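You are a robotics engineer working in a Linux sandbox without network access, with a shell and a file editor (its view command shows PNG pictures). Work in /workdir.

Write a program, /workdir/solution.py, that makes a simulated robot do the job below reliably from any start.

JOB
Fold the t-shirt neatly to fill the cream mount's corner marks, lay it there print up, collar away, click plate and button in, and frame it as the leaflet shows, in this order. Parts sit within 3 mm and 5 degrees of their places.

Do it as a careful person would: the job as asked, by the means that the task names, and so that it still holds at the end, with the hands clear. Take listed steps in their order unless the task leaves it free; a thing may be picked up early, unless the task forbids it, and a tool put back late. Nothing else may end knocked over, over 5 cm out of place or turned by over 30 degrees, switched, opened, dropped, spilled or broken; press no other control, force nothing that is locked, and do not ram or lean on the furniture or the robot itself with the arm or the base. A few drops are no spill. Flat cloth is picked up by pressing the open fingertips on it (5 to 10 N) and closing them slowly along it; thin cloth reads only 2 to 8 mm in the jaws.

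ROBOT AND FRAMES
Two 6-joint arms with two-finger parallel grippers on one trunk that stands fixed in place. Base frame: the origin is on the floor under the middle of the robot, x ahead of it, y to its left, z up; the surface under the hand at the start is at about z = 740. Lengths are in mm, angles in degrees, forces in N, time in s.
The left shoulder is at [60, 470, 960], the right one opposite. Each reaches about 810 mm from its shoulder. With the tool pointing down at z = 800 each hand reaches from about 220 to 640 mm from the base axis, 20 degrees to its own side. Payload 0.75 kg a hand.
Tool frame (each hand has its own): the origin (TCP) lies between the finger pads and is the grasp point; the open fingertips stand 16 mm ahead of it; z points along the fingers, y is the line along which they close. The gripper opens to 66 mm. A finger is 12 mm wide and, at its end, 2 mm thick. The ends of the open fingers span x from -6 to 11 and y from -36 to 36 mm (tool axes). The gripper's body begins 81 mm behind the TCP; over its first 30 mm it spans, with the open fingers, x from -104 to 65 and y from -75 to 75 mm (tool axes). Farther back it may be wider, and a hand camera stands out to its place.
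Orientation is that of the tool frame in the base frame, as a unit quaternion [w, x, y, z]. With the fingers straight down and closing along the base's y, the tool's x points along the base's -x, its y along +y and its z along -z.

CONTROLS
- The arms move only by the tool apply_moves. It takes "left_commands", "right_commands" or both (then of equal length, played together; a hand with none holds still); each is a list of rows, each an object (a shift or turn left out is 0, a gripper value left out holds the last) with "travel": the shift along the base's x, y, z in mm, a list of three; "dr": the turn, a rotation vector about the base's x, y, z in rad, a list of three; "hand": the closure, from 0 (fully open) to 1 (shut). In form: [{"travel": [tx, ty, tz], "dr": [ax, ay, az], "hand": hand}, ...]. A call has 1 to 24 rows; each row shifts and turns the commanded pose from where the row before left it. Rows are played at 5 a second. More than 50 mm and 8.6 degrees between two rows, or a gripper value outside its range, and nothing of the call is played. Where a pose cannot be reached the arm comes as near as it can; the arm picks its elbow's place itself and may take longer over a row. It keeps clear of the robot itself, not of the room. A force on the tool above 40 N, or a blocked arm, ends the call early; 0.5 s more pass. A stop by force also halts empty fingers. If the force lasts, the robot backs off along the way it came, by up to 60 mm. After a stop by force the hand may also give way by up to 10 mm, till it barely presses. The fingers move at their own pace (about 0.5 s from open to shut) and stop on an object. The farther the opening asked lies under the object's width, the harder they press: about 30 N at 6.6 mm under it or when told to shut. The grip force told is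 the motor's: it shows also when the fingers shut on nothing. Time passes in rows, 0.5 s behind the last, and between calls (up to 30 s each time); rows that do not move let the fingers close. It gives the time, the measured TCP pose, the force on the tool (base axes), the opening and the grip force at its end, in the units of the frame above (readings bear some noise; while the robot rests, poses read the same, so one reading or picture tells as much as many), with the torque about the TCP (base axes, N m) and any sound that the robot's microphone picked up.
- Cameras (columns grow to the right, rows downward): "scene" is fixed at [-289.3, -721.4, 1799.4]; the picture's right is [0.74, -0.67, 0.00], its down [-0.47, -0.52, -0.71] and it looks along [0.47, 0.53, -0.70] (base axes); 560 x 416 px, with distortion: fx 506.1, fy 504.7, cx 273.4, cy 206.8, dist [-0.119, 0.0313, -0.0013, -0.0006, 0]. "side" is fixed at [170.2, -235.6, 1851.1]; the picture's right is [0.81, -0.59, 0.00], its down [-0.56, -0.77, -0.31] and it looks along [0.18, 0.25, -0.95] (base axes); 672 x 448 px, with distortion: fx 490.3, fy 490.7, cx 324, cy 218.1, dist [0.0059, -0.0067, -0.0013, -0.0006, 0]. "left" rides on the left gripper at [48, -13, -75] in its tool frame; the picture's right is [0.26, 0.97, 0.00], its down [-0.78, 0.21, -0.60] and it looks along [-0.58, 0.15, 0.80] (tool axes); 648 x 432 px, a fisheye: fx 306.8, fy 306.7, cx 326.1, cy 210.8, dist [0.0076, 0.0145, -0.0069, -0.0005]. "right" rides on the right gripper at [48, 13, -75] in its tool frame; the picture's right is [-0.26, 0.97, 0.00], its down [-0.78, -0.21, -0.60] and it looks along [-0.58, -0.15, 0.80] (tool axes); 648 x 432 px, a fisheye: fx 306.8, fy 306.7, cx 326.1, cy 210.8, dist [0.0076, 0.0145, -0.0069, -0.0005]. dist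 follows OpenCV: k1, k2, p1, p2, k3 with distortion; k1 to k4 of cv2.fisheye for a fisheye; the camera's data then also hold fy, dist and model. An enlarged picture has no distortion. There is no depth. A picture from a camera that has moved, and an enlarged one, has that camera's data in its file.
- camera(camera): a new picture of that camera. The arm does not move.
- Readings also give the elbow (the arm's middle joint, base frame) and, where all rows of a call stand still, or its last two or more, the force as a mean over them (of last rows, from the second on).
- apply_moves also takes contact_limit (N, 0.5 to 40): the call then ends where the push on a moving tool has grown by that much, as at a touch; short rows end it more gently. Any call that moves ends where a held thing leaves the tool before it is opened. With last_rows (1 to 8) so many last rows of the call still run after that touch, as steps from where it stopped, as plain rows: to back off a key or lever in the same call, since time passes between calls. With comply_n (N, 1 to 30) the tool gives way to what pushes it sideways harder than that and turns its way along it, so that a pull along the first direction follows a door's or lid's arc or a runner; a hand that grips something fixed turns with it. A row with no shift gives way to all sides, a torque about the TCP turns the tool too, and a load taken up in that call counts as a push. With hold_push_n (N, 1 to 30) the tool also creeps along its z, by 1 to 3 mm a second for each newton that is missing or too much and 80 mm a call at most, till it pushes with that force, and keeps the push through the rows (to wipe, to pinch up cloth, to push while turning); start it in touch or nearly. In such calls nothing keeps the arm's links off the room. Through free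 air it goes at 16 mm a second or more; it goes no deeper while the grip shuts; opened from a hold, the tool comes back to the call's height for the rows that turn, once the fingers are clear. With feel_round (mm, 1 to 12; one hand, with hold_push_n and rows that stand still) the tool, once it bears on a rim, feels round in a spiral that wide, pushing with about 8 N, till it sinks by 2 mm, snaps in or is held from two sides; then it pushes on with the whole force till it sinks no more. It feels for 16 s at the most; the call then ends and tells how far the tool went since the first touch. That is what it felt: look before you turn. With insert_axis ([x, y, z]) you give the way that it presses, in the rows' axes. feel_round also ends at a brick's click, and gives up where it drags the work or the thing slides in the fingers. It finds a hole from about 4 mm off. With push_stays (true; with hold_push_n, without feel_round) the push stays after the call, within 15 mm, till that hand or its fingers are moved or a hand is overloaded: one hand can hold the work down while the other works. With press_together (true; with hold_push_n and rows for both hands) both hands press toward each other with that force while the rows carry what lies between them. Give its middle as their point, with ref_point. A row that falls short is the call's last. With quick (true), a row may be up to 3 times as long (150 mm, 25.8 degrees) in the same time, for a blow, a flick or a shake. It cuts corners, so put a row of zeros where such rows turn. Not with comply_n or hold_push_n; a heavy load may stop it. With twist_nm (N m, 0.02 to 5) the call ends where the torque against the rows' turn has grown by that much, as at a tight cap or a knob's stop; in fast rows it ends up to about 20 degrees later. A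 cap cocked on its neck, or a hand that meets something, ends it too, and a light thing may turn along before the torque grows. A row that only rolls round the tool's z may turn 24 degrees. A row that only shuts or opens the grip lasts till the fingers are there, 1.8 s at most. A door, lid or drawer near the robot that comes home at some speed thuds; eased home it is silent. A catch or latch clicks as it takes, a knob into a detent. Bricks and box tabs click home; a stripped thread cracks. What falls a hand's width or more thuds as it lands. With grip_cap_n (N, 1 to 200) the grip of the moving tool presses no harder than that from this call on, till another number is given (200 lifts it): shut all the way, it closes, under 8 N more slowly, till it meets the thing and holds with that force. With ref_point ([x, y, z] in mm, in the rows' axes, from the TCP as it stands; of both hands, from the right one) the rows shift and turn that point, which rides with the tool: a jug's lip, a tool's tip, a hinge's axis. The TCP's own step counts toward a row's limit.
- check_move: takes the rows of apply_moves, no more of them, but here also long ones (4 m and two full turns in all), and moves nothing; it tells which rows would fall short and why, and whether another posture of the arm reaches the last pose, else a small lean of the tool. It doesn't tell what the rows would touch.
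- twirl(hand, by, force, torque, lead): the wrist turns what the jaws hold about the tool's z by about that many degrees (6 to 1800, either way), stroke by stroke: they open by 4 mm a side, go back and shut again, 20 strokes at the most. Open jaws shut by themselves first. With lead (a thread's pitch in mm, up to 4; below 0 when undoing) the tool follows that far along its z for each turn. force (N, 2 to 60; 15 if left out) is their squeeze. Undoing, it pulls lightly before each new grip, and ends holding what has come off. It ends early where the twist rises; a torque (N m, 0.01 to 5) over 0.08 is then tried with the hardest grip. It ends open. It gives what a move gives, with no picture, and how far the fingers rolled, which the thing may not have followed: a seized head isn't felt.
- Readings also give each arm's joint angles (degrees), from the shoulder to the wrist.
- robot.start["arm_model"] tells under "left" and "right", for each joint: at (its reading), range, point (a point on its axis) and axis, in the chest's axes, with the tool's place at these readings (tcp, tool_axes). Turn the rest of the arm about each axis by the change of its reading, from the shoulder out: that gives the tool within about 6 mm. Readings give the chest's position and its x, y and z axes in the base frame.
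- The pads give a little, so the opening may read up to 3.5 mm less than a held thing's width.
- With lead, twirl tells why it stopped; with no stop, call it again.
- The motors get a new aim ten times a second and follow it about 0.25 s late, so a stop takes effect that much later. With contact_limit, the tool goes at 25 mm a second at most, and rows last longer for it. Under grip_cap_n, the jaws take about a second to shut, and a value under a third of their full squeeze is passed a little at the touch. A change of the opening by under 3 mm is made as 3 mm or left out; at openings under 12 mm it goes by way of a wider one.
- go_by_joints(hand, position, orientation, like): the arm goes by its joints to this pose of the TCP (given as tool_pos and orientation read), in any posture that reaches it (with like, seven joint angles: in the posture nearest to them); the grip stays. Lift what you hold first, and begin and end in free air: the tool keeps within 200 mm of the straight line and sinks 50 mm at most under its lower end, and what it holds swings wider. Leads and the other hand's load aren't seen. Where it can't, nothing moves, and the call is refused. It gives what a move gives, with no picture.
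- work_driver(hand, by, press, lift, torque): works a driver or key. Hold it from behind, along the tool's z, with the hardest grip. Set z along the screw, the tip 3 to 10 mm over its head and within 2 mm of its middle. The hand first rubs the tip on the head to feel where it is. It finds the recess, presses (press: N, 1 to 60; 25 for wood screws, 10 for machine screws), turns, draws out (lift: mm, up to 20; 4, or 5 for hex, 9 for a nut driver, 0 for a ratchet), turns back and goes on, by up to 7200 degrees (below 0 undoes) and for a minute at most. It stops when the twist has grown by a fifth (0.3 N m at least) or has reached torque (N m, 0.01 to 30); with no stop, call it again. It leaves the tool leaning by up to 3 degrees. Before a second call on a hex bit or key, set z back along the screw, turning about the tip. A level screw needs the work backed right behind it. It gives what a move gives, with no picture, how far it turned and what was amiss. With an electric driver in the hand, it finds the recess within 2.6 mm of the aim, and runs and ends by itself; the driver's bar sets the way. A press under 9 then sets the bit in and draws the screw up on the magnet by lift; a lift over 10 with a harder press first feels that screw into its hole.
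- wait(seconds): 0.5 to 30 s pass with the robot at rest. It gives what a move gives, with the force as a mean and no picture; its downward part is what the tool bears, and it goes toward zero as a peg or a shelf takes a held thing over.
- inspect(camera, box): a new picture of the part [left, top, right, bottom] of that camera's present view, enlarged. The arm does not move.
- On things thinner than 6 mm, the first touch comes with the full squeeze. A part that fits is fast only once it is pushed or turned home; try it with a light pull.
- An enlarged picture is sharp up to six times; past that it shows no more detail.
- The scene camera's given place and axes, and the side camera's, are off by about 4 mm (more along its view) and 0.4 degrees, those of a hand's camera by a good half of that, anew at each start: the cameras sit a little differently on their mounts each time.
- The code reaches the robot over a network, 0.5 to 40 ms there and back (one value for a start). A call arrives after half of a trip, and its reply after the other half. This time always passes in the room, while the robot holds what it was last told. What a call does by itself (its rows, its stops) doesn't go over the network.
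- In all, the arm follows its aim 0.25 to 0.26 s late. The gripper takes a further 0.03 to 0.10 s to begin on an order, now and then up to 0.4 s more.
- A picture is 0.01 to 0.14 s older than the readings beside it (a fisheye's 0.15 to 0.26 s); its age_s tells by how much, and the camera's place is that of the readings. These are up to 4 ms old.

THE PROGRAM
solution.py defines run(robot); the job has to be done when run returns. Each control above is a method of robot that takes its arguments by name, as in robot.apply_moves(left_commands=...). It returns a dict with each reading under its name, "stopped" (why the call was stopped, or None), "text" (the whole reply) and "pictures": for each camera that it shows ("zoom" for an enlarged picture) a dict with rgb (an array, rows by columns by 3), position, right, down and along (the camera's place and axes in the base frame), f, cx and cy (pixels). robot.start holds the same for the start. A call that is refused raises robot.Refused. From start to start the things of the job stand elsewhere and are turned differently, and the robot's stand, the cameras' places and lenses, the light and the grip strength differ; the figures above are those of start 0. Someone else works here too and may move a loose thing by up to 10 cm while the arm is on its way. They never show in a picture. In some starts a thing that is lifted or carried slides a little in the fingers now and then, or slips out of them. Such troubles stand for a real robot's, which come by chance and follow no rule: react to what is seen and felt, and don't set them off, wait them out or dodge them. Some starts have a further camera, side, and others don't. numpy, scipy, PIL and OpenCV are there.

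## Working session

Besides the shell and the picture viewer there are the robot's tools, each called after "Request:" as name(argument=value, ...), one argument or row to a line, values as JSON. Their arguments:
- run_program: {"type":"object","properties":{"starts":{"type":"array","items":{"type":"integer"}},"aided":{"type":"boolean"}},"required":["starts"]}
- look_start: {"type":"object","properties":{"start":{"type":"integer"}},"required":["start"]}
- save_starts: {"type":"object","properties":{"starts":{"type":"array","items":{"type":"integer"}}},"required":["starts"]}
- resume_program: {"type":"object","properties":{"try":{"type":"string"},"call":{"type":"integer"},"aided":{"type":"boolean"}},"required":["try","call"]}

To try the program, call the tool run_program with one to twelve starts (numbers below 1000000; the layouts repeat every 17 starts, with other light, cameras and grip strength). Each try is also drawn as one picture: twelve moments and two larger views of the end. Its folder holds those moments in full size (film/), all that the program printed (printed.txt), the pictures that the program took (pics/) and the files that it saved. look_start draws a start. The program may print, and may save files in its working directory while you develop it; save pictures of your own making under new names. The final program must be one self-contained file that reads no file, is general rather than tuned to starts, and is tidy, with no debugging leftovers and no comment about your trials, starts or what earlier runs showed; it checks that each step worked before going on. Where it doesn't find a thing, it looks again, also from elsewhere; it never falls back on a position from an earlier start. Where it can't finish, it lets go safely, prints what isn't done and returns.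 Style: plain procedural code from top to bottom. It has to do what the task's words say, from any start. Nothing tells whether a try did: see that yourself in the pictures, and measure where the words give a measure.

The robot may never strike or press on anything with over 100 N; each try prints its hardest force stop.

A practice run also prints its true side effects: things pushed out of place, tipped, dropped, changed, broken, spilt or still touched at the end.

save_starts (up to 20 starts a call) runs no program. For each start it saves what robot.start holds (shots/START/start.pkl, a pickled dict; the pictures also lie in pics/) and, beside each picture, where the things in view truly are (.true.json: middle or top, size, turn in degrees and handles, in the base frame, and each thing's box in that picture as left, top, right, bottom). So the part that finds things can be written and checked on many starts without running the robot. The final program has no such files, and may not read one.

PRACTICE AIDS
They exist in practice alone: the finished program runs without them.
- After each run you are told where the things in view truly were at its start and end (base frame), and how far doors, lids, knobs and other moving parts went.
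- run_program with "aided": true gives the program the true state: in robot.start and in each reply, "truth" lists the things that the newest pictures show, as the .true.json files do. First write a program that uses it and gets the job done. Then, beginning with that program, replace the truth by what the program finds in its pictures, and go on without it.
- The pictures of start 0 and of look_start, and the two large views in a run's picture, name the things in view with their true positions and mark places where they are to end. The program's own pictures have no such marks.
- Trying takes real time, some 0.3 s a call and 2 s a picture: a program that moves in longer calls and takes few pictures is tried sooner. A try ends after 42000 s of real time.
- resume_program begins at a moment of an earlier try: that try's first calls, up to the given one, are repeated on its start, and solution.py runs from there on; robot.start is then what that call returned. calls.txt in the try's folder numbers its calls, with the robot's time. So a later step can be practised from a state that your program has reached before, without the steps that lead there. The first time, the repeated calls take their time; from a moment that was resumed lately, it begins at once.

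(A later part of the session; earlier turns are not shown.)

```bash
cd /workdir; cat dev/p_3things.py dev/p_4parts.py dev/p_5frame.py
```

```text
# ---------------------------------------------------------------- finding things

FRAME, FRAME_WALL, FRAME_HEIGHT = vec(150.5, 110.5), 13.6, 48.0
FRAME_TOP = TABLE + FRAME_HEIGHT
LABEL, BUTTON_RADIUS, PART_HEIGHT, PEG = vec(30, 8), 12.0, 9.5, 7.0
PART_TOP = TABLE + PEG + PART_HEIGHT
LYING, HELD = vec(8, 8, 0.1, 0.001, 0.001, 0.05), vec(8, 8, 8, 0.05, 0.05, 0.05)


def spot_frame(c, centre, half):
    """Rough pose of the frame as it lies on the table, or None."""
    top, foot = (chart(c, level(centre, z), half, 4.0) for z in (FRAME_TOP - 3, TABLE + 3))
    walls = (white(top.rgb) & white(foot.rgb)).astype(np.float32)
    grid = np.stack(np.meshgrid(*2 * [np.arange(-200, 201, 4.0)], [0.0], indexing='ij'), -1).reshape(-1, 3)
    best, found = 0.3, None
    for yaw in range(-90, 90, 3):
        off = off_box(FRAME)(grid @ about_up(yaw)).reshape(101, 101) + FRAME_WALL / 2
        on, beside = (cv2.filter2D(walls, -1, band / band.sum(), borderType=cv2.BORDER_CONSTANT)
                      for band in (abs(off) < 6, abs(abs(off) - 14) < 5))
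        score = on - beside
        if score.max() > best:
            best = score.max()
            found = SimpleNamespace(top=level(top.points[np.unravel_index(score.argmax(), score.shape)], FRAME_TOP), R=about_up(yaw))
    return found


def sight_frame(pictures, guess, spreads):
    """The frame's pose, refined on its outline against the table, or None."""
    views = []
    for c in pictures:
        m = chart(c, guess.top - 24 * UP, FRAME + 45, 0.7, angle_of(guess.R[:, 0]))
        lit = cv2.erode((m.rgb.max(-1) > 45).astype(np.uint8), disc(7))
        table = closed(opened(green(m.rgb), 3), 3)
        edge = table ^ np.roll(table, 1, 0) | table ^ np.roll(table, 1, 1)
        views.append((c['position'], m.points[edge & (lit > 0)][::4]))
    fit = fit_solid(views, off_box(FRAME), FRAME_HEIGHT, guess.top, guess.R, spreads, 0.5)
    return fit if (fit.misses < 1.2).sum() > 110 * len(views) else None


def find_frame():
    for name in 2 * sorted(set(S.cameras) - set(HANDS), reverse=True):
        guess = spot_frame(picture(name), on_mount(0, 400), (260, 560))
        found = guess and sight_frame([view(guess.top, 220, name)], guess, LYING)
        if found:
            return found
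    raise Stuck('the frame was not found')


def spot_button(c, centre, half, step=1.0):
    """Outline of the blue button, or None."""
    m = chart(c, centre, half, step)
    lines = [line for line in outlines(m, closed(blue(m.rgb), 3 / step)) if 300 < area(line) < 1000]
    return min(lines, key=lambda line: norm(line.mean(0) - centre), default=None)


def spot_label(c, centre, half, step=1.0):
    """Outline of the plate's bright label within its dark rim, or None."""
    m = chart(c, centre, half, step)
    red = m.rgb[..., 0]
    brightest, coloured = cv2.dilate(red, disc(max(3 / step, 7))), ~green(m.rgb) & (red > 55)
    for share in (0.6, 0.75, 0.85, 0.45):
        for line in outlines(m, coloured & (red > share * brightest)):
            if 450 < area(line) < 1150:
                box = box_round(line)
                width, length = sorted((box.length, box.width))
                if abs(length - 2 * LABEL[0]) < 6 and 9 < width < 19 and area(line) > 0.8 * length * width:
                    return line
    return None


def long_way(line):
    box = box_round(line)
    return box.middle, box.yaw + 90 * (box.width > box.length)


def sight_plate(c, line):
    """Pose of the plate's top from its label's outline, its first axis the way that the words run."""
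    middle, yaw = long_way(line)
    fit = min((fit_solid([(c['position'], line[::3])], off_box(LABEL), 0, middle, about_up(yaw) @ turn([roll, 0, 0]),
                         vec(5, 5, 5, 0.4, 0.1, 0.2), 0.2) for roll in (-0.5, 0, 0.5)),
              key=lambda each: np.minimum(each.misses, 0.5).mean())
    s, t = np.arange(-21, 21.1, 0.25), np.arange(-1.5, 1.6, 0.25)
    shade = sample(c['rgb'][..., 0].astype(np.float32),
                   project(c, fit.top + s[:, None, None] * fit.R[:, 0] + t[:, None] * fit.R[:, 1]), 0).mean(1)
    first_gap, last_gap = (shade[abs(s - at) < 0.9].mean() / shade[abs(abs(s - at) - 2.8) < 1.3].mean() for at in (-17, 17))
    if last_gap > first_gap:
        fit.R = fit.R @ about_up(180)
    fit.sure = abs(first_gap - last_gap)
    return fit


def sight_button(c, line, R):
    """Pose of the button's top from its outline, for given axes."""
    return fit_solid([(c['position'], line[::3])], lambda q: np.hypot(q[:, 0], q[:, 1]) - BUTTON_RADIUS, PART_HEIGHT - 2,
                     box_round(line).middle, R, vec(5, 5, 2, 0.001, 0.001, 0.001), 0.2)


def find_hole(c, place):
    """The peg hole near where it is expected, or None."""
    m = chart(c, place, 11, 0.2)
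    red = m.rgb[..., 0]
    dots = [line.mean(0) for line in outlines(m, red < 0.55 * np.percentile(red, 70))
            if 9 < area(line) < 30 and np.ptp(line, axis=0).max() < 7]
    return min(dots, key=lambda dot: norm(dot - place), default=None)


# ---------------------------------------------------------------- plate and button

HOLES = {'plate': [(-119, 20), (-119, -20)], 'button': [(119, 0)]}
WIDTH = {'plate': 20.0, 'button': 24.0}
SPOT = {'plate': spot_label, 'button': spot_button}


def hold_of(hand, thing):
    """A thing's pose as it rides with the hand."""
    tip, R = pose(hand)
    return SimpleNamespace(top=(thing.top - tip) @ R, R=R.T @ thing.R)


def bring(hold, top, R):
    """Fingertips and attitude that give the held thing this pose."""
    Q = R @ hold.R.T
    return top - Q @ hold.top, Q


def carried(hand, hold):
    tip, R = pose(hand)
    return SimpleNamespace(top=tip + R @ hold.top, R=R @ hold.R)


def swing_to(hand, tip, R, opening=None):
    """Goes to a pose, turning the wrist the way round that its range allows."""
    start, Q = S.aim[hand]
    first, last = (nearest(angle_of(-each[:, 0]), bearing(hand, p), 360) for p, each in ((start, Q), (tip, R)))
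    halfway = [way((start + tip) / 2, attitude((first + last) / 2), opening)] if abs(last - first) > 120 else []
    return go(hand, *halfway, way(tip, R, opening))


def look_for(name):
    """Outline of a part on or round the mount, seen by the fixed cameras, or None."""
    for camera in sorted(set(S.cameras) - set(HANDS), reverse=True):
        for centre in (on_mount(-40, 200, PART_TOP), on_mount(-40, -130, PART_TOP), on_mount(-40, 500, PART_TOP)):
            line = SPOT[name](view(centre, 220, camera), centre, (200, 220))
            if line is not None:
                return line
    return None


def sight_part(name, near, R):
    """Pose of a part that lies about there, seen closely by the right hand's camera, or None."""
    c = picture('right')
    line = SPOT[name](c, near, 130, 0.6)
    if line is None:
        return None
    near = box_round(line).middle
    c = keep(name, enlarged('right', c, near, 42))
    line = SPOT[name](c, near, 42, 0.25)
    if line is None:
        return None
    return sight_plate(c, line) if name == 'plate' else sight_button(c, line, R)


def grip_attitude(name, top, yaw):
    if name == 'plate':
        return within_reach('right', top, attitude(nearest(yaw, bearing('right', top))))
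    outward = bearing('right', top)
    return within_reach('right', top, attitude(outward, 10 * heading(outward)))


def take_part(name):
    """Picks a part up with the right hand. Gives its pose in the hand."""
    for _ in range(4):
        line = look_for(name)
        if line is None:
            break
        top, yaw = long_way(line)
        for _ in range(3):
            over = top
            swing_to('right', top + 60 * UP, grip_attitude(name, top, yaw), 40)
            go('right', way())
            part = sight_part(name, top, np.eye(3))
            if part is None:
                break
            top, yaw = part.top, angle_of(part.R[:, 0])
            if norm((top - over)[:2]) < 25:
                break
        if part is not None:
            say('part', name, part.top, np.degrees(part.R[:2, 2]), round(yaw, 1), getattr(part, 'sure', None))
            R = grip_attitude(name, top, yaw)
            go('right', way(top + 10 * UP, R, WIDTH[name] + 14))
            settle('right', within=2.5)
            go('right', way(top - 6 * UP, speed=50))
            settle('right')
            go('right', way(opening=0))
            hold = hold_of('right', part)
            go('right', way(aim_of('right') + 30 * UP, speed=100))
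            if abs(gap('right') - WIDTH[name] + 1) < 4:
                return hold
            go('right', way(aim_of('right') - 28 * UP, speed=100), way(opening=45), way(aim_of('right') + 60 * UP))
        go('right', way(level(aim_of('right'), 900)), rest('right'), way())
    raise Stuck('the %s could not be picked up' % name)


def sight_held(name, hold):
    """The part's pose in the hand, measured anew, or None."""
    guess = carried('right', hold)
    part = sight_part(name, guess.top, guess.R)
    if part is None or norm(part.top - guess.top) > 15:
        return None
    new = hold_of('right', part)
    say('held', name, hold.top, new.top, np.degrees(rotvec(new.R @ hold.R.T)), np.median(part.misses).round(2))
    return new


def upright(name, hold, place, turned=180):
    """The part's axes for standing at a place: the plate along y, the button so that the hand faces outward."""
    yaw = angle_of(carried('right', hold).R[:, 0])
    if name == 'plate':
        return about_up(nearest(-90, yaw, turned))
    return about_up(yaw - bearing('right', tip_of('right')) + bearing('right', place))


def park_part(name, place):
    hold = take_part(name)
    hold = sight_held(name, hold) or hold
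    tip, R = bring(hold, level(place, PART_TOP), upright(name, hold, place))
    go('right', way(level(aim_of('right'), 835)))
    swing_to('right', level(tip, 835), R)
    go('right', way(tip + 10 * UP))
    settle('right', within=2)
    go('right', way(tip - 2.5 * UP, speed=25), way(rows=2), way(opening=WIDTH[name] + 14, rows=3), way(), way(level(tip, 850)))


def heard_click():
    return any(word in S.now['text'].partition('heard')[2] for word in ('snap', 'click'))


def set_in(name):
    """Stands a part in its holes. True if its pegs went in."""
    hold = take_part(name)
    holes = np.array([on_mount(*each) for each in HOLES[name]])
    place = holes.mean(0)
    axes = upright(name, hold, place, 360)
    tip, R = bring(hold, place + (PEG + PART_HEIGHT) * UP, axes)
    hole = max(holes, key=lambda each: each @ R[:, 0])
    aside = level(hole - place - 41 * R[:, 0], 8)
    go('right', way(level(aim_of('right'), 835)))
    swing_to('right', level(tip + aside, 835), R)
    go('right', way(tip + aside), way())
    hold = sight_held(name, hold) or hold
    seen = find_hole(keep('holes', picture('right')), hole)
    say('hole', None if seen is None else (seen - hole)[:2])
    place = place if seen is None else place + seen - hole
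    tip, R = bring(hold, place + (PEG + PART_HEIGHT) * UP, axes)
    for shift in [0 * UP] + [radius * heading(angle) for radius in (1.3, 2.4) for angle in range(0, 360, 60)]:
        go('right', way(tip + shift + 9 * UP, R, speed=120), way(tip + shift + 4 * UP, speed=50))
        settle('right', within=0.7, degrees=0.6, rounds=4)
        go('right', way(tip + shift - 6 * UP, speed=25), way())
        say('try', shift[:2], tip_of('right') - tip)
        if (tip - tip_of('right'))[2] > 3:
            go('right', way(tip_of('right')), way(opening=WIDTH[name] + 10, rows=2), way(), way(tip + 20 * UP, speed=100))
            return True
    return False


def press_home(name):
    top = np.mean([on_mount(*each) for each in HOLES[name]], 0) + (PART_HEIGHT + 2) * UP
    R = within_reach('right', top, attitude(nearest(angle_of(-S.aim['right'][1][:, 0]), 0, 360)))
    go('right', way(top + 15 * UP - 2.5 * R[:, 0], R, 0), way(aim_of('right') * 0 + top + 3 * UP - 2.5 * R[:, 0], speed=60))
    settle('right')
    go('right', way(rows=10), hold_push_n=28, insert_axis=[0, 0, -1])
    say('pressed', tip_of('right') - top, heard_click())
    go('right', way(aim_of('right') + 40 * UP))
    go('right', way(aim_of('right') + 40 * UP))


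def insert_part(name):
    if set_in(name):
        press_home(name)


# ---------------------------------------------------------------- the frame

def frame_grip(hand, frame):
    """Where and how to grip a long wall, so that the hand faces ahead once that wall is on its own side."""
    sides = [sign * frame.R[:, 1] for sign in (1, -1)]
    out = min(sides, key=lambda side: abs(norm((frame.top + FRAME[1] * side - shoulder(hand))[:2]) - 400) - 300 * SIDE[hand] * side[1])
    return frame.top + (FRAME[1] - FRAME_WALL / 2) * out - 22 * UP, attitude(angle_of(out) - 90 * SIDE[hand]), out


def take_frame(hand, frame):
    """Grips the frame by a long wall. Gives its pose in the hand, its second axis toward that wall."""
    for _ in range(4):
        tip, R, out = frame_grip(hand, frame)
        go(hand, way(level(aim_of(hand), max(aim_of(hand)[2], 870))))
        swing_to(hand, tip + 70 * UP, R, 50)
        before, frame = frame, find_frame()
        if norm(frame_grip(hand, frame)[0] - tip) > 8:
            continue
        go(hand, way(tip + 35 * UP))
        settle(hand, within=3, degrees=1.5)
        if go(hand, way(aim_of(hand) - 35 * UP, speed=100), way(), way(opening=0, rows=3), way()) and holds_frame(hand):
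            frame = sight_frame([keep('gripped', view(frame.top, 220))], frame, LYING) or frame
            say('frame', frame.top, frame.top - before.top, angle_of(frame.R[:, 0]), angle_of(before.R[:, 0]))
            if frame.R[:, 1] @ out < 0:
                frame.R = frame.R @ about_up(180)
            return hold_of(hand, frame)
        go(hand, way(opening=50), way(tip + 90 * UP))
        frame = find_frame()
    raise Stuck('the frame could not be gripped')


def carry_frame(hand, hold, middle, lift):
    """Carries the held frame to above a place, its long walls along x and the held one on the hand's own side."""
    now = carried(hand, hold)
    first = angle_of(now.R[:, 0])
    last = nearest(90 - 90 * SIDE[hand], first, 360)
    ways = [way(*bring(hold, now.top + lift * UP, now.R), speed=120)]
    for s in np.linspace(0, 1, 3 + int(abs(last - first) / 12))[1:]:
        top = level(now.top + s * (2 - s) * (middle - now.top), FRAME_TOP + lift)
        ways.append(way(*bring(hold, top, about_up(first + s * s * (last - first))), speed=150))
    return go(hand, *ways, way()) and holds_frame(hand), about_up(last)


def holds_frame(hand):
    return abs(gap(hand) - FRAME_WALL) < 4


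def leave_frame(hand):
    go(hand, way(), way(opening=36, rows=2), way(), way(level(aim_of(hand), max(aim_of(hand)[2] + 60, 870))))


def shift_frame(hand, frame, middle, lift):
    hold = take_frame(hand, frame)
    held, R = carry_frame(hand, hold, middle, lift)
    if holds_frame(hand):
        tip, Q = bring(hold, level(middle if held else carried(hand, hold).top, FRAME_TOP), R if held else carried(hand, hold).R)
        go(hand, way(tip + 12 * UP, Q, speed=150), way(tip - 2 * UP, speed=50))
    leave_frame(hand)


def place_frame():
    hold = take_frame('right', find_frame())
    ok, R = carry_frame('right', hold, S.mount, 90)
    for lift in (35, 35):
        tip, Q = bring(hold, on_mount(0, 0, FRAME_TOP + lift), R)
        go('right', way(tip, Q))
        settle('right', within=1, degrees=0.4)
        f = sight_frame([keep('air', view(carried('right', hold).top, 200, n)) for n in ('side', 'scene')], carried('right', hold), HELD)
        if f:
            say('air', f.top - S.mount, f.top - carried('right', hold).top, np.degrees(rotvec(f.R @ R.T)))
            hold = hold_of('right', f)
    tip, Q = bring(hold, on_mount(0, 0, FRAME_TOP + 14), R)
    go('right', way(tip, Q, speed=80))
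    settle('right', within=0.7, degrees=0.3, rounds=5)
    say('over', carried('right', hold).top - S.mount, np.degrees(rotvec(carried('right', hold).R @ R.T)))
    go('right', way(tip - 16 * UP, speed=30), way())
    say('down', carried('right', hold).top - S.mount, np.degrees(rotvec(carried('right', hold).R @ R.T)))
    f = sight_frame([keep('down', view(carried('right', hold).top, 200, n)) for n in ('side', 'scene')], carried('right', hold), HELD)
    if f: say('seen', f.top - S.mount, np.degrees(rotvec(f.R @ R.T)))
    go('right', way(opening=30, rows=2), way(), way(aim_of('right') + 100 * UP))
```

```bash
cd /workdir; cat dev/p_6shirt.py dev/p_7fold.py dev/devtools.py; cat /tmp/e.py
```

```text
# ---------------------------------------------------------------- seeing the shirt

def cloth(m):
    """Mask of the shirt on a chart; in sunlight its yellow is bleached."""
    beside_mount = (abs(m.points - S.mount)[..., :2] > MOUNT + 20).any(-1)
    bleached = (m.rgb[..., 0] >= 250) & (m.rgb[..., 1] >= 235) & (beside_mount | (m.rgb[..., 1] >= 245) & (m.rgb[..., 2] < 190))
    return opened(closed(yellow(m.rgb) | bleached, 3), 7 / m.step)


def shirt_in(c, centre, half, step=1.0):
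    """The shirt's outline, its area and the outline of what shows of its print, or None."""
    m = chart(c, centre, half, step)
    lines = [line for line in outlines(m, cloth(m)) if area(line) > 8000]
    if not lines:
        return None
    return SimpleNamespace(line=lines[0], area=area(lines[0]))


def along(polygon, step=3.0):
    """Points along a closed, level polygon."""
    polygon = np.c_[polygon, np.zeros(len(polygon))]
    return np.vstack([np.linspace(a, b, int(norm(b - a) / step) + 1, endpoint=False) for a, b in zip(polygon, np.roll(polygon, -1, 0))])


def fit_shape(line, model, guesses):
    """Origin and axes at which a model's points fit an outline best, and how far they lie off it."""
    tree, fits = cKDTree(line), []
    for origin, R in guesses:
        for _ in range(30):
            misses, index = tree.query(origin + model @ R.T)
            weights = 1 / (1 + (misses / 8) ** 2)
            a, b = np.average(model, 0, weights), np.average(line[index], 0, weights)
            H = (line[index] - b).T @ ((model - a) * weights[:, None])
            R = about_up(angle_of((H[0, 0] + H[1, 1], H[1, 0] - H[0, 1])))
            origin = b - R @ a
        fits.append(SimpleNamespace(origin=origin, R=R, misses=misses))
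    return min(fits, key=lambda fit: np.minimum(fit.misses, 25).mean())


def centred(line, model, yaws):
    return [(line.mean(0) - about_up(yaw) @ model.mean(0), about_up(yaw)) for yaw in yaws]


def farthest(line, near, direction, within=30):
    """The outline's tip in a direction, among its points near a place."""
    distance = np.linalg.norm((line - near)[:, :2], axis=1)
    points = line[distance < max(within, distance.min() + 5)]
    reach = points @ unit(direction)
    return points[reach > reach.max() - 1.5].mean(0)


def mirrored(half):
    return np.vstack([half, (half * (1, -1))[::-1]])


HEAP = along(vec([0, 2], [-24, -36], [-22, -59], [55, -148], [96, -156], [127, -151], [171, -107], [180, -60], [171, 1],
                 [134, -1], [62, -13], [36, -24]))
FLAT = along(mirrored(vec([0, 126], [198, 130], [200, 156], [260, 156], [290, 140], [345, 42], [332, 18])))
FOLD = 75.0


def find_shirt(name, centre=None, half=240):
    centre = vec(S.edge + 170, S.lane, TABLE + 5) if centre is None else centre
    shirt = shirt_in(keep(name, view(centre, half)), centre, half)
    if shirt is None:
        raise Stuck('the shirt was not found')
    return shirt


def find_heap():
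    """The heap's pose, the hem corner that sticks out of it and its sleeve tip."""
    rough = shirt_in(picture(overhead()), on_mount(0, 300, TABLE + 5), (240, 400), 2.0)
    line = find_shirt('heap', rough.line.mean(0), 170).line
    heap = fit_shape(line, HEAP, centred(line, HEAP, range(0, 360, 20)))
    heap.line, heap.yaw = line, angle_of(heap.R[:, 0])
    heap.corner = level(farthest(line, heap.origin, heap.R @ heading(130)))
    heap.sleeve = level(farthest(line, on_shirt(heap, 180, 0), heap.R @ heading(50), 45))
    say('heap', heap.origin, round(heap.yaw, 1), (heap.corner - heap.origin) @ heap.R, (heap.sleeve - heap.origin) @ heap.R, np.percentile(heap.misses, [50, 90]))
    return heap


def on_shirt(shirt, s, d, z=TABLE):
    return level(shirt.origin + shirt.R @ vec(s, d, 0), z)


def side_edge(shirt, s, side):
    """How far from the middle line the shirt's edge lies on one side, this far from the hem."""
    local = (shirt.line - shirt.origin) @ shirt.R
    off = abs(local[:, 0] - s)
    return (side * local[off < off.min() + 6, 1]).max()


def find_laid(name):
    """The shirt as it lies spread out, face down."""
    shirt = find_shirt(name)
    vars(shirt).update(vars(fit_shape(shirt.line, FLAT, centred(shirt.line, FLAT, (-20, 0, 20)))))
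    say(name, shirt.origin, round(angle_of(shirt.R[:, 0]), 1), round(shirt.area), np.percentile(shirt.misses, [50, 90, 100]),
        [[round(side_edge(shirt, s, side)) for s in (15, 100, 180, 255, 310)] for side in (1, -1)])
    return shirt


# ---------------------------------------------------------------- handling cloth

def stand_back(*hands):
    hands = hands or HANDS
    move([{h: way(level(aim_of(h), max(aim_of(h)[2], 860))) for h in hands}, {h: rest(h) for h in hands}])


def level_grip(hand, point, yaw):
    """An attitude near this yaw that reaches a point with both fingertips level."""
    outward = bearing(hand, point)
    for share in np.linspace(0, 1, 7):
        turned = yaw + share * (nearest(outward, yaw) - yaw)
        for lean in range(0, 46 if share == 1 else 21, 2):
            R = attitude(turned, lean * heading(nearest(turned, outward, 180) if abs(nearest(turned, outward, 360) - outward) > 90 else turned))
            if posture(hand, point - TIP * R[:, 2], R)[2] > 12:
                return R
    return R


def holds_cloth(*hands):
    return all(0.8 < gap(h) < 20 for h in hands)


def touching(point, R, opening):
    """Where the fingertips' middle is when their lowest corner rests on a point."""
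    rise = max(3 * R[2, 0], -8.7 * R[2, 0]) + opening / 2 * abs(R[2, 1])
    return point + rise * UP - level(R[:, 0], 0) * (3 - 12 * np.clip(R[2, 0], -0.33, 0.33))


def pinch(spots, opening=30, thickness=3, push=7):
    """Pinches up cloth. spots gives by hand a point on the surface under it, an attitude and the way into the cloth."""
    for attempt in range(3):
        def tips(width, rise, **options):
            return {h: way(touching(point + 4 * attempt * inward, R, width) + rise * UP, R, width, **options)
                    for h, (point, R, inward) in spots.items()}

        move([tips(opening, 30 if attempt else 90), tips(opening, thickness + 12)])
        settle(*spots, within=2.5, degrees=1.5, rounds=2)
        move([tips(opening, thickness / 2, rows=2), tips(opening, thickness / 2, push=push - 1, rows=2),
              tips(0, thickness / 3, push=push, rows=4), tips(0, thickness / 3, push=push - 1, rows=2)])
        say('pinch', [(h, aim_of(h), tip_of(h) - aim_of(h), round(force(h)[2]), gap(h)) for h in spots])
        move([{h: way(tip_of(h) + 16 * UP, rows=2) for h in spots}])
        spots = {h: spot for h, spot in spots.items() if not holds_cloth(h)}
        if not spots:
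            return True
        push += 2
    return False


def release(*hands, opening=30, away=None):
    """Opens the fingers and draws them out of the cloth."""
    away = away or {h: 0 * UP for h in hands}
    move([{h: way() for h in hands}, {h: way(opening=opening) for h in hands},
          {h: way(aim_of(h) + away[h] - 30 * S.aim[h][1][:, 2], speed=100) for h in hands}])


def swing(ends, heights, pointed=0.0, n=8, speed=140, attitudes=None):
    """Carries what the hands hold over to their ends, in arcs that are round or more pointed."""
    starts = {h: S.aim[h] for h in ends}
    legs = []
    for t in np.linspace(0, np.pi, n + 1)[1:]:
        s = (1 - np.cos(t)) / 2
        rise = (1 - pointed) * np.sin(t) + pointed * (1 - abs(2 * s - 1))
        legs.append({h: way(tip + s * (ends[h] - tip) + rise * heights[h] * UP,
                            turn(s * rotvec((attitudes or {}).get(h, R) @ R.T)) @ R, speed=speed) for h, (tip, R) in starts.items()})
    return move(legs)


def draw_heap(heap):
    """Drags the heap by its sleeve tip, off what lies under it and till the left hand can reach its hem corner."""
    shift = next(shift for shift in np.arange(60, 400, 10)[:, None] * heading(100)
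                 if norm((heap.corner + shift - shoulder('left'))[:2]) < 640)
    point = heap.sleeve + heap.R @ vec(-10, -14, 0)
    if pinch({'right': (point, level_grip('right', point, heap.yaw + 45), heading(heap.yaw - 130))}, 26):
        go('right', way(level(point + shift + 40 * unit(shift), TABLE + 14), speed=150))
    release('right')
    stand_back('right')


def take_hem(heap):
    """Takes the hem corner that sticks out of the heap in the left hand, and the one on its top in the right."""
    corner = heap.corner + heap.R @ vec(10, -9, 0)
    if not pinch({'left': (corner, level_grip('left', corner, heap.yaw - 65), heading(heap.yaw - 50))}, 36):
        return False
    go('left', way(corner + 25 * UP, attitude(heap.yaw - 65, 28 * heading(heap.yaw - 80))))
    inward = heading(heap.yaw + 73)
    for lean, first, last, z, opening, yaw in V['scoops']:
        other = on_shirt(heap, 70.5, -140, z) + first * inward
        R = within_reach('right', other - 10 * UP, attitude(heap.yaw + yaw, lean * inward))
        go('right', way(other + 70 * UP, R, opening), way(other + 35 * UP))
        settle('right', within=2, degrees=2, rounds=2)
        go('right', way(other, speed=80), way(other + (last - first) * inward), way(opening=0, rows=3), way(rows=2))
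        say('scoop', (lean, first, last, z, opening, yaw), tip_of('right') - aim_of('right'))
        go('right', way(other + 50 * UP))
        say('hem', gap('left'), gap('right'))
        if holds_cloth('right'):
            break
    return holds_cloth(*HANDS)


def lay_out():
    """Lifts the shirt by its hem corners and lays it toward the robot, so that it lies face down, collar away."""
    def both(x, z, width=122, lean=20, speed=240):
        return [way(vec(S.edge + x, S.lane + SIDE[h] * width, z), attitude(0, (lean, -SIDE[h] * lean)), speed=speed) for h in HANDS]

    laid = go_both(both(147, 950, 90), both(177, 1130), both(292, 1100), both(302, 1070), both(217, 950, lean=12),
                   both(127, 840, lean=4), both(27, 765, lean=0), both(12, 752, lean=0, speed=60))
    release(*HANDS, opening=24)
    stand_back()
    return laid


def fold_in(shirt, hand, s, d, travel, height, ahead=0):
    """Takes the shirt's edge on a hand's side, s from the hem and d from the middle, and folds it inward."""
    side, yaw = SIDE[hand], angle_of(shirt.R[:, 0])
    point, inward = on_shirt(shirt, s, side * d), -side * shirt.R[:, 1]
    if pinch({hand: (point, level_grip(hand, point, yaw - side * 15 * (s > 100)), inward)}, V['open']):
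        end = tip_of(hand) + travel * inward + ahead * shirt.R[:, 0]
        swing({hand: level(end, TABLE + height)}, {hand: V['arc'] * travel}, n=6)
    release(hand, opening=22, away={hand: 6 * inward})
    stand_back(hand)
    shirt.line = find_shirt('fold').line
    say('edges', hand, s, round(d), round(travel), [[round(side_edge(shirt, s, side)) for s in (15, 100, 180, 255, 310)] for side in (1, -1)])


def fold_sides(shirt):
    for h in HANDS:
        s, inset, slack, ahead = V['sleeve']
        d = side_edge(shirt, s, SIDE[h]) - inset
        fold_in(shirt, h, s, d, 2 * (d - FOLD) - slack, 20, ahead)
    for h in 2 * HANDS:
        d, s = max((side_edge(shirt, s, SIDE[h]), s) for s in range(14, 310, 8))
        if d > FOLD + 12:
            fold_in(shirt, h, s, d - 7, 2 * (d - FOLD) - 4, 16)


def fold_in_half(shirt):
    """Folds the collar end over onto the hem, a shoulder in each hand."""
    spots, ends, attitudes = {}, {}, {}
    offset = {s: (side_edge(shirt, s, 1) - side_edge(shirt, s, -1)) / 2 for s in (20, V['s'])}
    for h in HANDS:
        s, d = V['s'], SIDE[h] * (side_edge(shirt, V['s'], SIDE[h]) - V['inset'])
        point = on_shirt(shirt, s, d)
        spots[h] = (point, within_reach(h, point - 15 * UP, attitude(bearing(h, point), 14 * heading(bearing(h, point)))), -shirt.R @ unit(vec(1, SIDE[h], 0)))
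        ends[h] = on_shirt(shirt, V['land'] - s, d + SIDE[h] * V['taut'] + offset[20] - offset[V['s']], TABLE + V['low'])
        attitudes[h] = attitude(-SIDE[h] * V['yaw'], (0, -SIDE[h] * V['apart']))
    if pinch(spots, V['shoulder'], 8):
        swing(ends, {h: V['height'] for h in HANDS}, V['pointed'], 10, 180, attitudes)
    release(*HANDS, opening=26, away={h: shirt.R @ vec(-6, 4 * SIDE[h], 0) for h in HANDS})
    stand_back()


TRAIL = 110.0


def find_packet(name, centre, toward):
    shirt = find_shirt(name, centre, 170)
    packet = box_round(shirt.line, toward)
    say(name, packet.middle - centre, 'yaw %.1f size %.0f %.0f fill %.2f' % (packet.yaw, packet.length, packet.width, shirt.area / packet.length / packet.width))
    return packet


def tow(axle, goal):
    """Waypoints that lead the packet, which trails the hand like a cart, round two bends till it faces the robot."""
    last = V['bend']
    far = goal[0] + last
    first = min(axle[1] - goal[1] - last, far - axle[0])
    return [way(vec(far - radius, y, TABLE + V['tow']) + radius * heading(angle + 90) + V['trail'] * heading(angle), attitude(angle + V['wrist']), speed=V['speed'])
            for radius, y, start in ((first, axle[1] - first, 0), (last, goal[1] + last, -90)) for angle in np.linspace(start, start - 90, 13)]


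def tow_to_mount(packet):
    ahead = heading(packet.yaw)
    point = level(packet.middle + (packet.length / 2 - V['lead']) * ahead)
    if pinch({'right': (point, level_grip('right', point, packet.yaw + 90), -ahead)}, V['grab'], 12):
        end = on_mount(V['lead'] - packet.length / 2, 0, BOARD + 10)
        go('right', *tow(point - vec(V['trail'], 0, 0), end + vec(V['trail'] + 8, 0, 0)), way(end, attitude(-90), speed=60))
    release('right', opening=V['grab'])
    stand_back('right')


def clear_way():
    """Moves frame, plate and button from where the shirt is to be folded. Gives the heap, ready to be taken."""
    S.edge, S.lane = max(S.mount[0] - 225, 255), np.clip(0, S.mount[1] + 240, S.mount[1] + 420)
    S.parked = {}
    for _ in range(4):
        frame = find_frame()
        if frame.top[1] - abs(frame.R[1, :2]) @ FRAME > S.lane + 175:
            break
        shift_frame('left', frame, vec(S.mount[0] - 30, min(S.lane + 330, S.mount[1] + 715), 0), 25)
        stand_back('left')
    for _ in range(3):
        parked, heap = park_parts(), find_heap()
        if parked and norm((heap.corner - shoulder('left'))[:2]) < 665:
            return heap
        draw_heap(heap)
    raise Stuck('the way was not cleared')


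def park_parts():
    for name, place in (('plate', on_mount(-110, -245)), ('button', on_mount(-20, -250))):
        line = None if name in S.parked else look_for(name)
        if line is not None:
            if line.mean(0)[1] > S.mount[1] - 110 or line.mean(0)[0] > S.mount[0] - 150:
                park_part(name, place)
                stand_back('right')
            S.parked[name] = place
    return len(S.parked) == 2


# ---- development harness
import pickle, time, os, sys, glob, copy, json
class Logged:
    def __init__(s, r, n=0):
        s.r, s.n, s.start, s.Refused = r, n, r.start, r.Refused
        s.t0 = time.time(); s.pending = False
        s.log = open('log.txt', 'w')
    def flush(s):
        if s.pending:
            os.makedirs('state', exist_ok=True)
            pickle.dump({**vars(S), **s.after}, open('state/%d.pkl' % s.n, 'wb'))
    def __getattr__(s, name):
        f = getattr(s.r, name)
        def call(**k):
            s.flush()
            t = time.time(); rep = f(**k); s.n += 1; s.pending = True
            s.after = copy.deepcopy({k: getattr(S, k) for k in ('sent', 'aim', 'opening', 'sense', 'reading', 'push')})
            s.after['_fix'] = [(h, not rep['stopped']) for h in HANDS if h + '_commands' in k]
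            o = {a: (len(b) if a.endswith('commands') else b) for a, b in k.items()}
            line = '#%d %s %s real %.1f/%.0f' % (s.n, name, o, time.time() - t, time.time() - s.t0)
            if 'time_s' in rep:
                line += ' t=%.1f' % rep['time_s']
                for h in HANDS:
                    if h + '_commands' in k or name == 'wait':
                        note(rep); line += ' | %s %s e%s F%s g%.1f' % (h[0], tip_of(h).round().astype(int).tolist(), (tip_of(h) - aim_of(h)).round(1).tolist(), [round(f) for f in rep[h + '_contact_force']], rep[h + '_finger_gap'])
                extra = [l for l in rep['text'].split('\n') if not l.startswith(('time_s', 'left_', 'right_', 'chest')) and 'joints allow' not in l and not l.startswith('stops so far') or 'stopped' in l]
                line += ' ' + str(extra) if extra else ''
            if rep.get('stopped'): line += ' STOP ' + str(rep['stopped'])
            s.log.write(line + '\n'); s.log.flush()
            os.makedirs('shots', exist_ok=True)
            for c, p in rep.get('pictures', {}).items():
                q = dict(p); q['rgb'] = cv2.imencode('.jpg', p['rgb'][:, :, ::-1], [cv2.IMWRITE_JPEG_QUALITY, 97])[1]
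                pickle.dump({'cam': q, 'name': k.get('camera'), 'zoom': c == 'zoom', 'now': {a: b for a, b in S.now.items() if a not in ('text', 'arm_model')}, 'truth': rep.get('truth'), 'S': {a: b for a, b in vars(S).items() if a not in ('now', 'truth')}}, open('shots/%d.pkl' % s.n, 'wb'))
            if rep.get('truth'): S.truth = {**getattr(S, 'truth', {}), **{t['name'].split()[-1]: t for t in rep['truth']}}
            return rep
        return call
def say(*a):
    robot.log.write(' '.join(str(x) for x in a) + '\n'); robot.log.flush()
def dev_begin(r, run=None, call=0, state=None):
    global robot
    np.set_printoptions(precision=1, suppress=True, linewidth=200)
    if run is None:
        begin(Logged(r))
    else:
        robot = Logged(r, call)
        vars(S).update(pickle.load(open('/workdir/runs/%s/state/%d.pkl' % (run, state or call), 'rb')))
        vars(S).setdefault('push', dict(left=0., right=0.))
        for h, keep_aim in vars(S).pop('_fix'): take_stand(h, keep_aim)
    if r.start.get('truth'): S.truth = {**getattr(S, 'truth', {}), **{t['name'].split()[-1]: t for t in r.start['truth']}}
def keep(name, c):
    cv2.imwrite('v_%03d_%s.png' % (robot.n, name), c['rgb'][:, :, ::-1]); return c
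def snap(name, centre=(460, 30, 745), half=230, cam=None):
    return keep(name, view(vec(*centre), half, cam))
def shirt():
    t = S.truth['t-shirt']; say('shirt', {k: t.get(k) for k in ('centre', 'own_corners', 'neck', 'lies_open', 'top_z')}); return t
def start_no(): return int(os.getcwd().split('start')[-1].split('_')[0])
def run_no(): return int(os.path.basename(os.getcwd()).split('_')[0])
def layout_truth():
    th = {}
    for f in glob.glob('/workdir/shots/%d/pics/*.true.json' % (start_no() % 17)):
        for t in json.load(open(f))['things']: th[t['name'].split()[-1]] = t
    S.truth = {**th, **getattr(S, 'truth', {})}
def done(): robot.flush()
def angles(hand, p, R):
    e, w, spare = posture(hand, p, R); az = bearing(hand, w); o = heading(az)
    up = np.degrees(np.arctan2((e - shoulder(hand)) @ o, (e - shoulder(hand))[2])); fore = np.arctan2((w - e) @ o, (w - e)[2])
    roll, pitch, spin = Rotation.from_matrix((about_up(az) @ turn([0, fore, 0])).T @ R).as_euler('ZYZ', degrees=True)
    return vec(az, up - ELBOW_SET, np.degrees(fore) - up + ELBOW_SET, roll, pitch, spin, spare)
def body_points(tip, R, opening):
    op = opening / 2; P = []
    for lo, hi in (((-25, -77, -100), (25, 77, -65)), ((-110, -27, -135), (-45, 27, -92)), ((42, -25, -92), (67, 25, -68)), ((-35, -35, -230), (35, 35, -100)), ((-27, -op - 26, -62), (27, op + 26, -50)), ((-6, -op - 2, 14), (8, op + 2, 16))):
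        P.append(np.stack(np.meshgrid(*[np.linspace(a, b, max(2, int((b - a) / 14) + 1)) for a, b in zip(lo, hi)]), -1).reshape(-1, 3))
    return np.vstack(P) @ R.T + tip - TIP * R[:, 2]
_plan = plan
def plan(legs):
    from scipy.spatial import cKDTree
    steps = _plan(legs); worst = 999; told = set()
    for i, st in enumerate(steps):
        for h, (tip, R, g, _) in st.items():
            q = angles(h, tip - TIP * R[:, 2], R)
            if h not in told and not (q[6] > -1 and 12 < q[4] < 125 and abs(q[5]) < 173 and abs(q[3]) < 100 and q[2] < 172): say('UNREACHABLE', h, i, tip, q); told.add(h)
        both = [(st.get(h) or (*S.aim[h], S.opening[h]))[:3] for h in HANDS]
        if norm(both[0][0] - both[1][0]) < 330:
            d = cKDTree(body_points(*both[0])).query(body_points(*both[1]))[0].min()
            if d < worst: worst, k = d, i
    if worst < 22: say('CLOSE', round(worst), 'row', k)
    return steps
def run(r):
    global V
    dev_begin(r); i=[0,1,2,3,4,6,7,9,12,13,14,15].index(start_no()%17)
    sc=[(25,10,10,769,40,-17),(0,12,12,764,40,-17),(25,12,12,763,40,-17),(0,9,9,766,34,-107),(40,6,14,770,36,-17)]
    V=dict(push=7,scoops=[sc[[0,1,2,3,4,0,2,1,3,4,0,2][i]],(25,14,14,759,44,-17),(0,14,14,755,44,-17)],open=24,
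       sleeve=[(235,14,0,0),(188,10,4,0),(245,24,0,10),(222,12,0,10)][i%4],arc=[.33,.45][i//4%2],
       s=314,inset=9,shoulder=26,land=345,taut=3,low=22,yaw=[35,140,90][i%3],apart=[20,28,30][i%3],height=125,pointed=1,tow=30,lead=8,grab=36)
    say(V)
    try:
        calibrate(); heap=clear_way()
        if not take_hem(heap): raise Stuck('hem')
        snap('held',aim_of('right'),150); t=S.truth['t-shirt']; off=vec(*t['own_corners'])-tip_of('right'); say('caught',off[0],off[3])
        if norm(off[0])>30 or norm(off[3])<25: raise Stuck('wrong scoop')
        lay_out(); s=find_laid('flat')
        if np.percentile(s.misses,90)>15: raise Stuck('not flat')
        fold_sides(s)
        fold_in_half(s)
        p=find_packet('packet',on_shirt(s,85,0,755),0); shirt(); snap('packets',p.middle,150,'scene'); tow_to_mount(p)
        find_packet('laid',on_mount(0,0,760),0); snap('laids',S.mount,160,'scene'); shirt()
    except Stuck as e: say('STUCK',e)
    except Exception:
        import traceback; say('CRASH',traceback.format_exc())
    done()
```

```bash
cd /workdir; cat tools/b tools/g tools/l tools/v tools/o tools/rep.py; cat dev/an.py; ls runs | tail -30; nproc
```

```text
#!/bin/bash
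# usage: tools/b exp.py  (experiment on stdin if no file)
cd /workdir
cat dev/base.py $(ls dev/p_*.py 2>/dev/null) dev/devtools.py > solution.py
cat >> solution.py
python3 -m py_compile solution.py && date
#!/bin/bash
# tools/g RUN regex [start]: matching log lines
for d in /workdir/runs/$(printf %03d $1)_start${3:-*}; do echo "== $(basename $d)"; grep -E "$2" $d/log.txt | sed -E "s/apply_moves//; s/_commands//g; s/'//g; s/array//g; s/ +/ /g; s/real [^ ]*//; s/\(the readings are from after the stop\)//; s/; the commanded pose is now the measured one//g; s/ STOP .*/ STOP/; s/([0-9]\.[0-9])[0-9]+/\1/g" | cut -c1-${W:-170}; tail -n 4 $d/printed.txt; done
#!/bin/bash
# tools/l RUN [start]: condensed log
for n in $(echo $1 | tr , ' '); do for d in /workdir/runs/$(printf %03d $n)_start${2:-*}; do echo "== $(basename $d)"; sed -E "s/apply_moves//; s/_commands//g; s/'//g; s/\{camera: (\w+), box[^}]*\}/\1/; s/array//g; s/ +/ /g; s/\(the readings are from after the stop\)//; s/; the commanded pose is now the measured one//g; s/ STOP .*/ STOP/" $d/log.txt | grep -v "${3:-^shirt}" | cut -c1-${W:-230}; tail -n 8 $d/printed.txt; done; done
#!/usr/bin/env python3
# tools/v RUN PATTERN[,PATTERN] [cols] [width] [starts]: montage of a batch's v_ pictures
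import sys,glob,cv2
sys.path.insert(0,'/workdir/tools')
from mont import mont
a=sys.argv[1:]+[None]*4
ims=[]
for run in a[0].split(','):
  for d in sorted(glob.glob('/workdir/runs/%03d_*'%int(run)),key=lambda d:int(d.split('start')[1])):
    s=d.split('start')[1]
    if a[4] and s not in a[4].split(','): continue
    fs=sorted({f for p in a[1].split(',') for f in glob.glob(d+'/v_*_%s.png'%p)})
    for f in fs:
        im=cv2.imread(f); w=int(a[3] or 400); im=cv2.resize(im,(w,int(im.shape[0]*w/im.shape[1])),interpolation=cv2.INTER_AREA)
        cv2.putText(im,s+' '+f.split('/v_')[1][:-4],(3,14),0,.45,(0,0,255),1,cv2.LINE_AA); ims.append(im)
mont(ims,cols=int(a[2] or 4),w=int(a[3] or 400))
#!/usr/bin/env python3
# tools/o RUN PATTERNS x0,x1,y0,y1 cols res [starts]: top-down montage; 'm' prefix = relative to the mount, 'z' = relative to fold zone
exec(open('/workdir/dev/an.py').read())
a=sys.argv[1:]+[None]*4; rel=a[2][0] if a[2][0] in 'mz' else ''; box=np.array(list(map(float,a[2].lstrip('mz').split(',')))); res=float(a[4]); ims=[]
for n in a[0].split(','):
  for run in runs_of(int(n)):
    s=run.split('start')[1]
    if a[5] and s not in a[5].split(','): continue
    for f in sorted({f for p in a[1].split(',') for f in glob.glob(f'/workdir/runs/{run}/v_*_{p}.png')}):
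        k=os.path.basename(f)[:-4].split('_'); c=shot(run,int(k[1]))
        o=np.repeat({'':vec(0,0),'m':S.mount[:2],'z':vec(getattr(S,'edge',0),getattr(S,'lane',0))}[rel],2)
        ims.append(plan_view(c,*(box+o),res,755,s+' '+k[1]+k[2]))
mont(ims,cols=int(a[3]),w=ims[0].shape[1])
class F:
    def __init__(s,p): s.p='/workdir/dev/'+p; s.s=open(s.p).read()
    def span(s,name):
        a=s.s.index('\ndef %s('%name)+1; b=s.s.find('\n\n\n',a); return a,(len(s.s)-1 if b<0 else b)
    def rep(s,name,new):
        a,b=s.span(name); s.s=s.s[:a]+new.strip('\n')+s.s[b:]; s.save()
    def cut(s,name):
        a,b=s.span(name); s.s=s.s[:a-3]+s.s[b:]; s.save()
    def sub(s,a,b):
        assert a in s.s,a; s.s=s.s.replace(a,b); s.save()
    def save(s): open(s.p,'w').write(s.s)
import sys, pickle, glob, os, json, numpy as np, cv2
sys.path[:0]=['/workdir/dev','/workdir/tools']
np.set_printoptions(precision=1, suppress=True, linewidth=200)
from mont import mont
for f in ['/workdir/dev/base.py']+sorted(glob.glob('/workdir/dev/p_*.py')): exec(compile(open(f).read(),f,'exec'))
def shot(run,n):
    d=pickle.load(open(f'/workdir/runs/{run}/shots/{n}.pkl','rb'))
    c=d['cam']; c['rgb']=np.ascontiguousarray(cv2.imdecode(c['rgb'],1)[:,:,::-1]); c['_now']=d['now']; c['_name']=d['name']; c['_zoom']=d['zoom']; c['_truth']=d['truth']
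    if 'S' in d:
        vars(S).update(d['S']); S.now=d['now']
        if run.startswith('030'): recal(run)
        c=corrected(d['name'],c)
    return c
def ortho_(c,x0,x1,y0,y1,z,res=1.0):
    X,Y=np.meshgrid(np.arange(x1,x0,-res),np.arange(y1,y0,-res),indexing='ij')
    uv=project(c,np.stack([X,Y,X*0+z],-1)).astype(np.float32)
    return cv2.remap(c['rgb'],uv[...,0],uv[...,1],cv2.INTER_LINEAR)
def bgr(a): return np.ascontiguousarray(a[:,:,::-1])
def truth_of(s):
    th={}
    for f in glob.glob(f'/workdir/shots/{s%17}/pics/*.true.json'):
        for t in json.load(open(f))['things']: th[t['name'].split()[-1]]=t
    return th
def say(*a): print(*a)
def grid(im,x1,y1,res,step=50,col=(255,0,0)):
    im=im.copy()
    for x in range(int(x1//step)*step,int(x1-im.shape[0]*res),-step):
        r=int((x1-x)/res); cv2.line(im,(0,r),(8,r),col,1); cv2.putText(im,str(x),(9,r+4),0,.35,col,1)
    for y in range(int(y1//step)*step,int(y1-im.shape[1]*res),-step):
        c=int((y1-y)/res); cv2.line(im,(c,im.shape[0]-8),(c,im.shape[0]),col,1); cv2.putText(im,str(y),(c-10,im.shape[0]-11),0,.35,col,1)
    return im
def named(run,pat):
    return [int(os.path.basename(f).split('_')[1]) for f in sorted(glob.glob(f'/workdir/runs/{run}/v_*{pat}*.png'))]
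def runs_of(n): return [os.path.basename(d) for d in sorted(glob.glob('/workdir/runs/%03d_*'%n),key=lambda d:int(d.split('start')[1]))]

def recal(run):
    s,S.mount=pickle.load(open(f'/workdir/runs/{run}/sight.pkl','rb')); S.arm_error={h:np.zeros(9) for h in HANDS}; S.lens_error={}; S.sent={}; S.aim={}; S.push={}; S.reading={}; S.sense={h:np.zeros(6) for h in HANDS}
    solve_errors([(n,int(p is not None),np.c_[E,np.eye(len(x),3)*(p is not None)] if n in HANDS else E,x-(0 if len(x)==6 else vec(0,0,1.2)),C) for n,p,E,x,C in s])
def named_shot(run,pat): return shot(run,named(run,pat)[0])
def named(run,pat):
    return [int(os.path.basename(f).split('_')[1].split('.')[0]) for f in sorted(glob.glob(f'/workdir/runs/{run}/v_*_{pat}.png'))]
def plan_view(c,x0,x1,y0,y1,res,z=745,label=''):
    im=cv2.resize(bgr(ortho_(c,x0,x1,y0,y1,z,res/2)),None,fx=.5,fy=.5,interpolation=cv2.INTER_AREA)
    im=grid(im,x1,y1,res,200 if res>2.5 else 100 if res>1 else 50); cv2.putText(im,label,(40,14),0,.45,(0,0,255),1,cv2.LINE_AA); return im
def angles(hand, p, R):
    e, w, spare = posture(hand, p, R); az = bearing(hand, w); o = heading(az)
    up = np.degrees(np.arctan2((e - shoulder(hand)) @ o, (e - shoulder(hand))[2])); fore = np.arctan2((w - e) @ o, (w - e)[2])
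    roll, pitch, spin = Rotation.from_matrix((about_up(az) @ turn([0, fore, 0])).T @ R).as_euler('ZYZ', degrees=True)
    return vec(az, up - ELBOW_SET, np.degrees(fore) - up + ELBOW_SET, roll, pitch, spin)
COL=[(200,0,0),(0,0,220),(0,150,0),(200,0,200),(0,160,200),(200,160,0),(0,0,0),(120,120,120),(90,0,120),(0,90,255),(120,60,0),(0,200,120)]
def scatter(x,y,c,xr=None,yr=None,title='',w=260,h=220):
    xr=xr or (min(x),max(x)+1e-9); yr=yr or (min(y),max(y)+1e-9); im=np.full((h,w,3),255,np.uint8)
    X=lambda v:int(5+(v-xr[0])/(xr[1]-xr[0])*(w-10)); Y=lambda v:int(h-5-(v-yr[0])/(yr[1]-yr[0])*(h-10))
    for v in np.arange(np.ceil(yr[0]),yr[1]+.01,max(1,round((yr[1]-yr[0])/6))): cv2.line(im,(0,Y(v)),(w,Y(v)),(220,220,220)); cv2.putText(im,'%g'%v,(0,Y(v)),0,.3,(0,0,0))
    cv2.line(im,(X(0),0),(X(0),h),(220,220,220))
    for a,b,k in zip(x,y,c): cv2.circle(im,(X(a),Y(b)),1,COL[int(k)%12],-1)
    cv2.putText(im,'%s x %.0f..%.0f'%(title,*xr),(25,12),0,.4,(0,0,0)); cv2.rectangle(im,(0,0),(w-1,h-1),(0,0,0)); return im
036_start256
036_start257
036_start258
036_start259
036_start260
036_start261
036_start263
036_start264
036_start267
036_start269
036_start270
037_start270
038_start272
038_start273
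038_start274
038_start275
038_start276
038_start278
038_start279
038_start281
038_start284
038_start285
038_start286
038_start287
039_start287
040_start287
041_start287
042_start287
043_start287
044_start287
2
```

View /workdir/start0/pics/000_side.png

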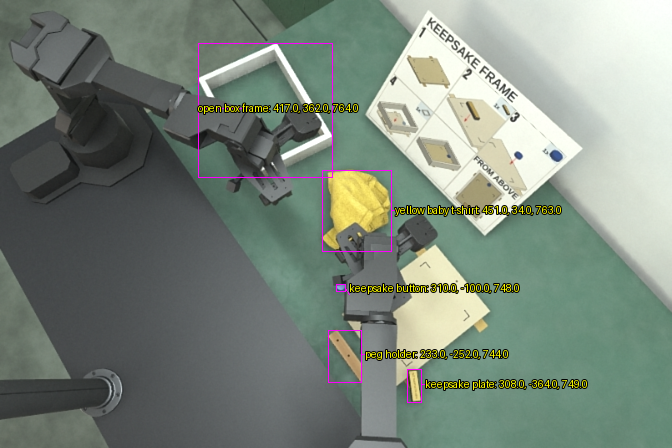

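```bash
cd /workdir; ls runs/*/v_*leaf* 2>/dev/null | head; ls runs | head -20; ls pics | head; cat shots/0/pics/000_side.true.json | head -c 3500
```

```text
002_start11
003_start11
005_start11
006_start11
006_start28
007_start28
008_start1
008_start103
008_start120
008_start137
008_start154
008_start171
008_start18
008_start188
008_start35
008_start52
008_start69
008_start86
009_start1
009_start103
{"time_s": 0.0, "things": [{"name": "yellow baby t-shirt", "centre": [451.0, 34.0, 763.0], "corners": [[342.0, 16.0, 748.0], [488.0, -45.0, 742.0], [536.0, 66.0, 748.0], [453.0, 142.0, 743.0]], "top_z": 810.0, "own_corners": [[493.0, -27.0, 775.0], [345.0, 9.0, 742.0], [461.0, 131.0, 741.0], [516.0, -15.0, 767.0]], "lies_open": 0.25, "neck": [504.0, -27.0, 742.0], "box": [322, 170, 391, 251]}, {"name": "open box frame", "centre": [417.0, 362.0, 764.0], "size": [221.0, 301.0, 48.0], "yaw": -8.0, "tilt": 0, "foot_top_z": [740.0, 788.0], "box": [198, 43, 332, 177]}, {"name": "keepsake plate", "centre": [308.0, -364.0, 749.0], "size": [64.0, 20.0, 17.0], "yaw": -121.0, "tilt": 3, "foot_top_z": [739.0, 759.0], "box": [407, 369, 421, 402]}, {"name": "keepsake button", "centre": [310.0, -100.0, 748.0], "size": [24.0, 24.0, 17.0], "yaw": 101.0, "tilt": 0, "foot_top_z": [740.0, 757.0], "box": [336, 284, 345, 291]}, {"name": "peg holder", "centre": [233.0, -252.0, 744.0], "size": [160.0, 24.0, 9.0], "yaw": -90.0, "tilt": 0, "foot_top_z": [740.0, 749.0], "box": [328, 330, 361, 382]}]}
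```

```bash
cd /workdir; ls runs/002_start11 runs/002_start11/pics | head -40; ls /workdir/start0/pics; ls /tmp/*.png | head -30
```

```text
runs/002_start11:
calls.txt
film
film.png
pics
printed.txt
solution.py

runs/002_start11/pics:
000_left.json
000_left.png
000_right.json
000_right.png
000_scene.json
000_scene.png
000_side.json
000_side.png
001_zoom.json
001_zoom.png
002_zoom.json
002_zoom.png
003_zoom.json
003_zoom.png
004_zoom.json
004_zoom.png
005_zoom.json
005_zoom.png
006_zoom.json
006_zoom.png
007_zoom.json
007_zoom.png
008_zoom.json
008_zoom.png
009_zoom.json
009_zoom.png
010_zoom.json
010_zoom.png
011_zoom.json
011_zoom.png
012_side.json
000_left.json
000_left.png
000_right.json
000_right.png
000_scene.json
000_scene.png
000_side.json
000_side.png
/tmp/a.png
/tmp/b.png
/tmp/m.png
/tmp/m1.png
/tmp/m2.png
/tmp/o.png
```

```bash
cd /workdir; python3 - <<'E'
import cv2,numpy as np
im=cv2.imread('start0/pics/000_right.png'); print(im.shape)
im2=cv2.imread('start0/pics/000_scene.png')
cv2.imwrite('/tmp/m.png',np.hstack([im,cv2.resize(im2,(582,432))]))
E
```

```text
(432, 648, 3)
```

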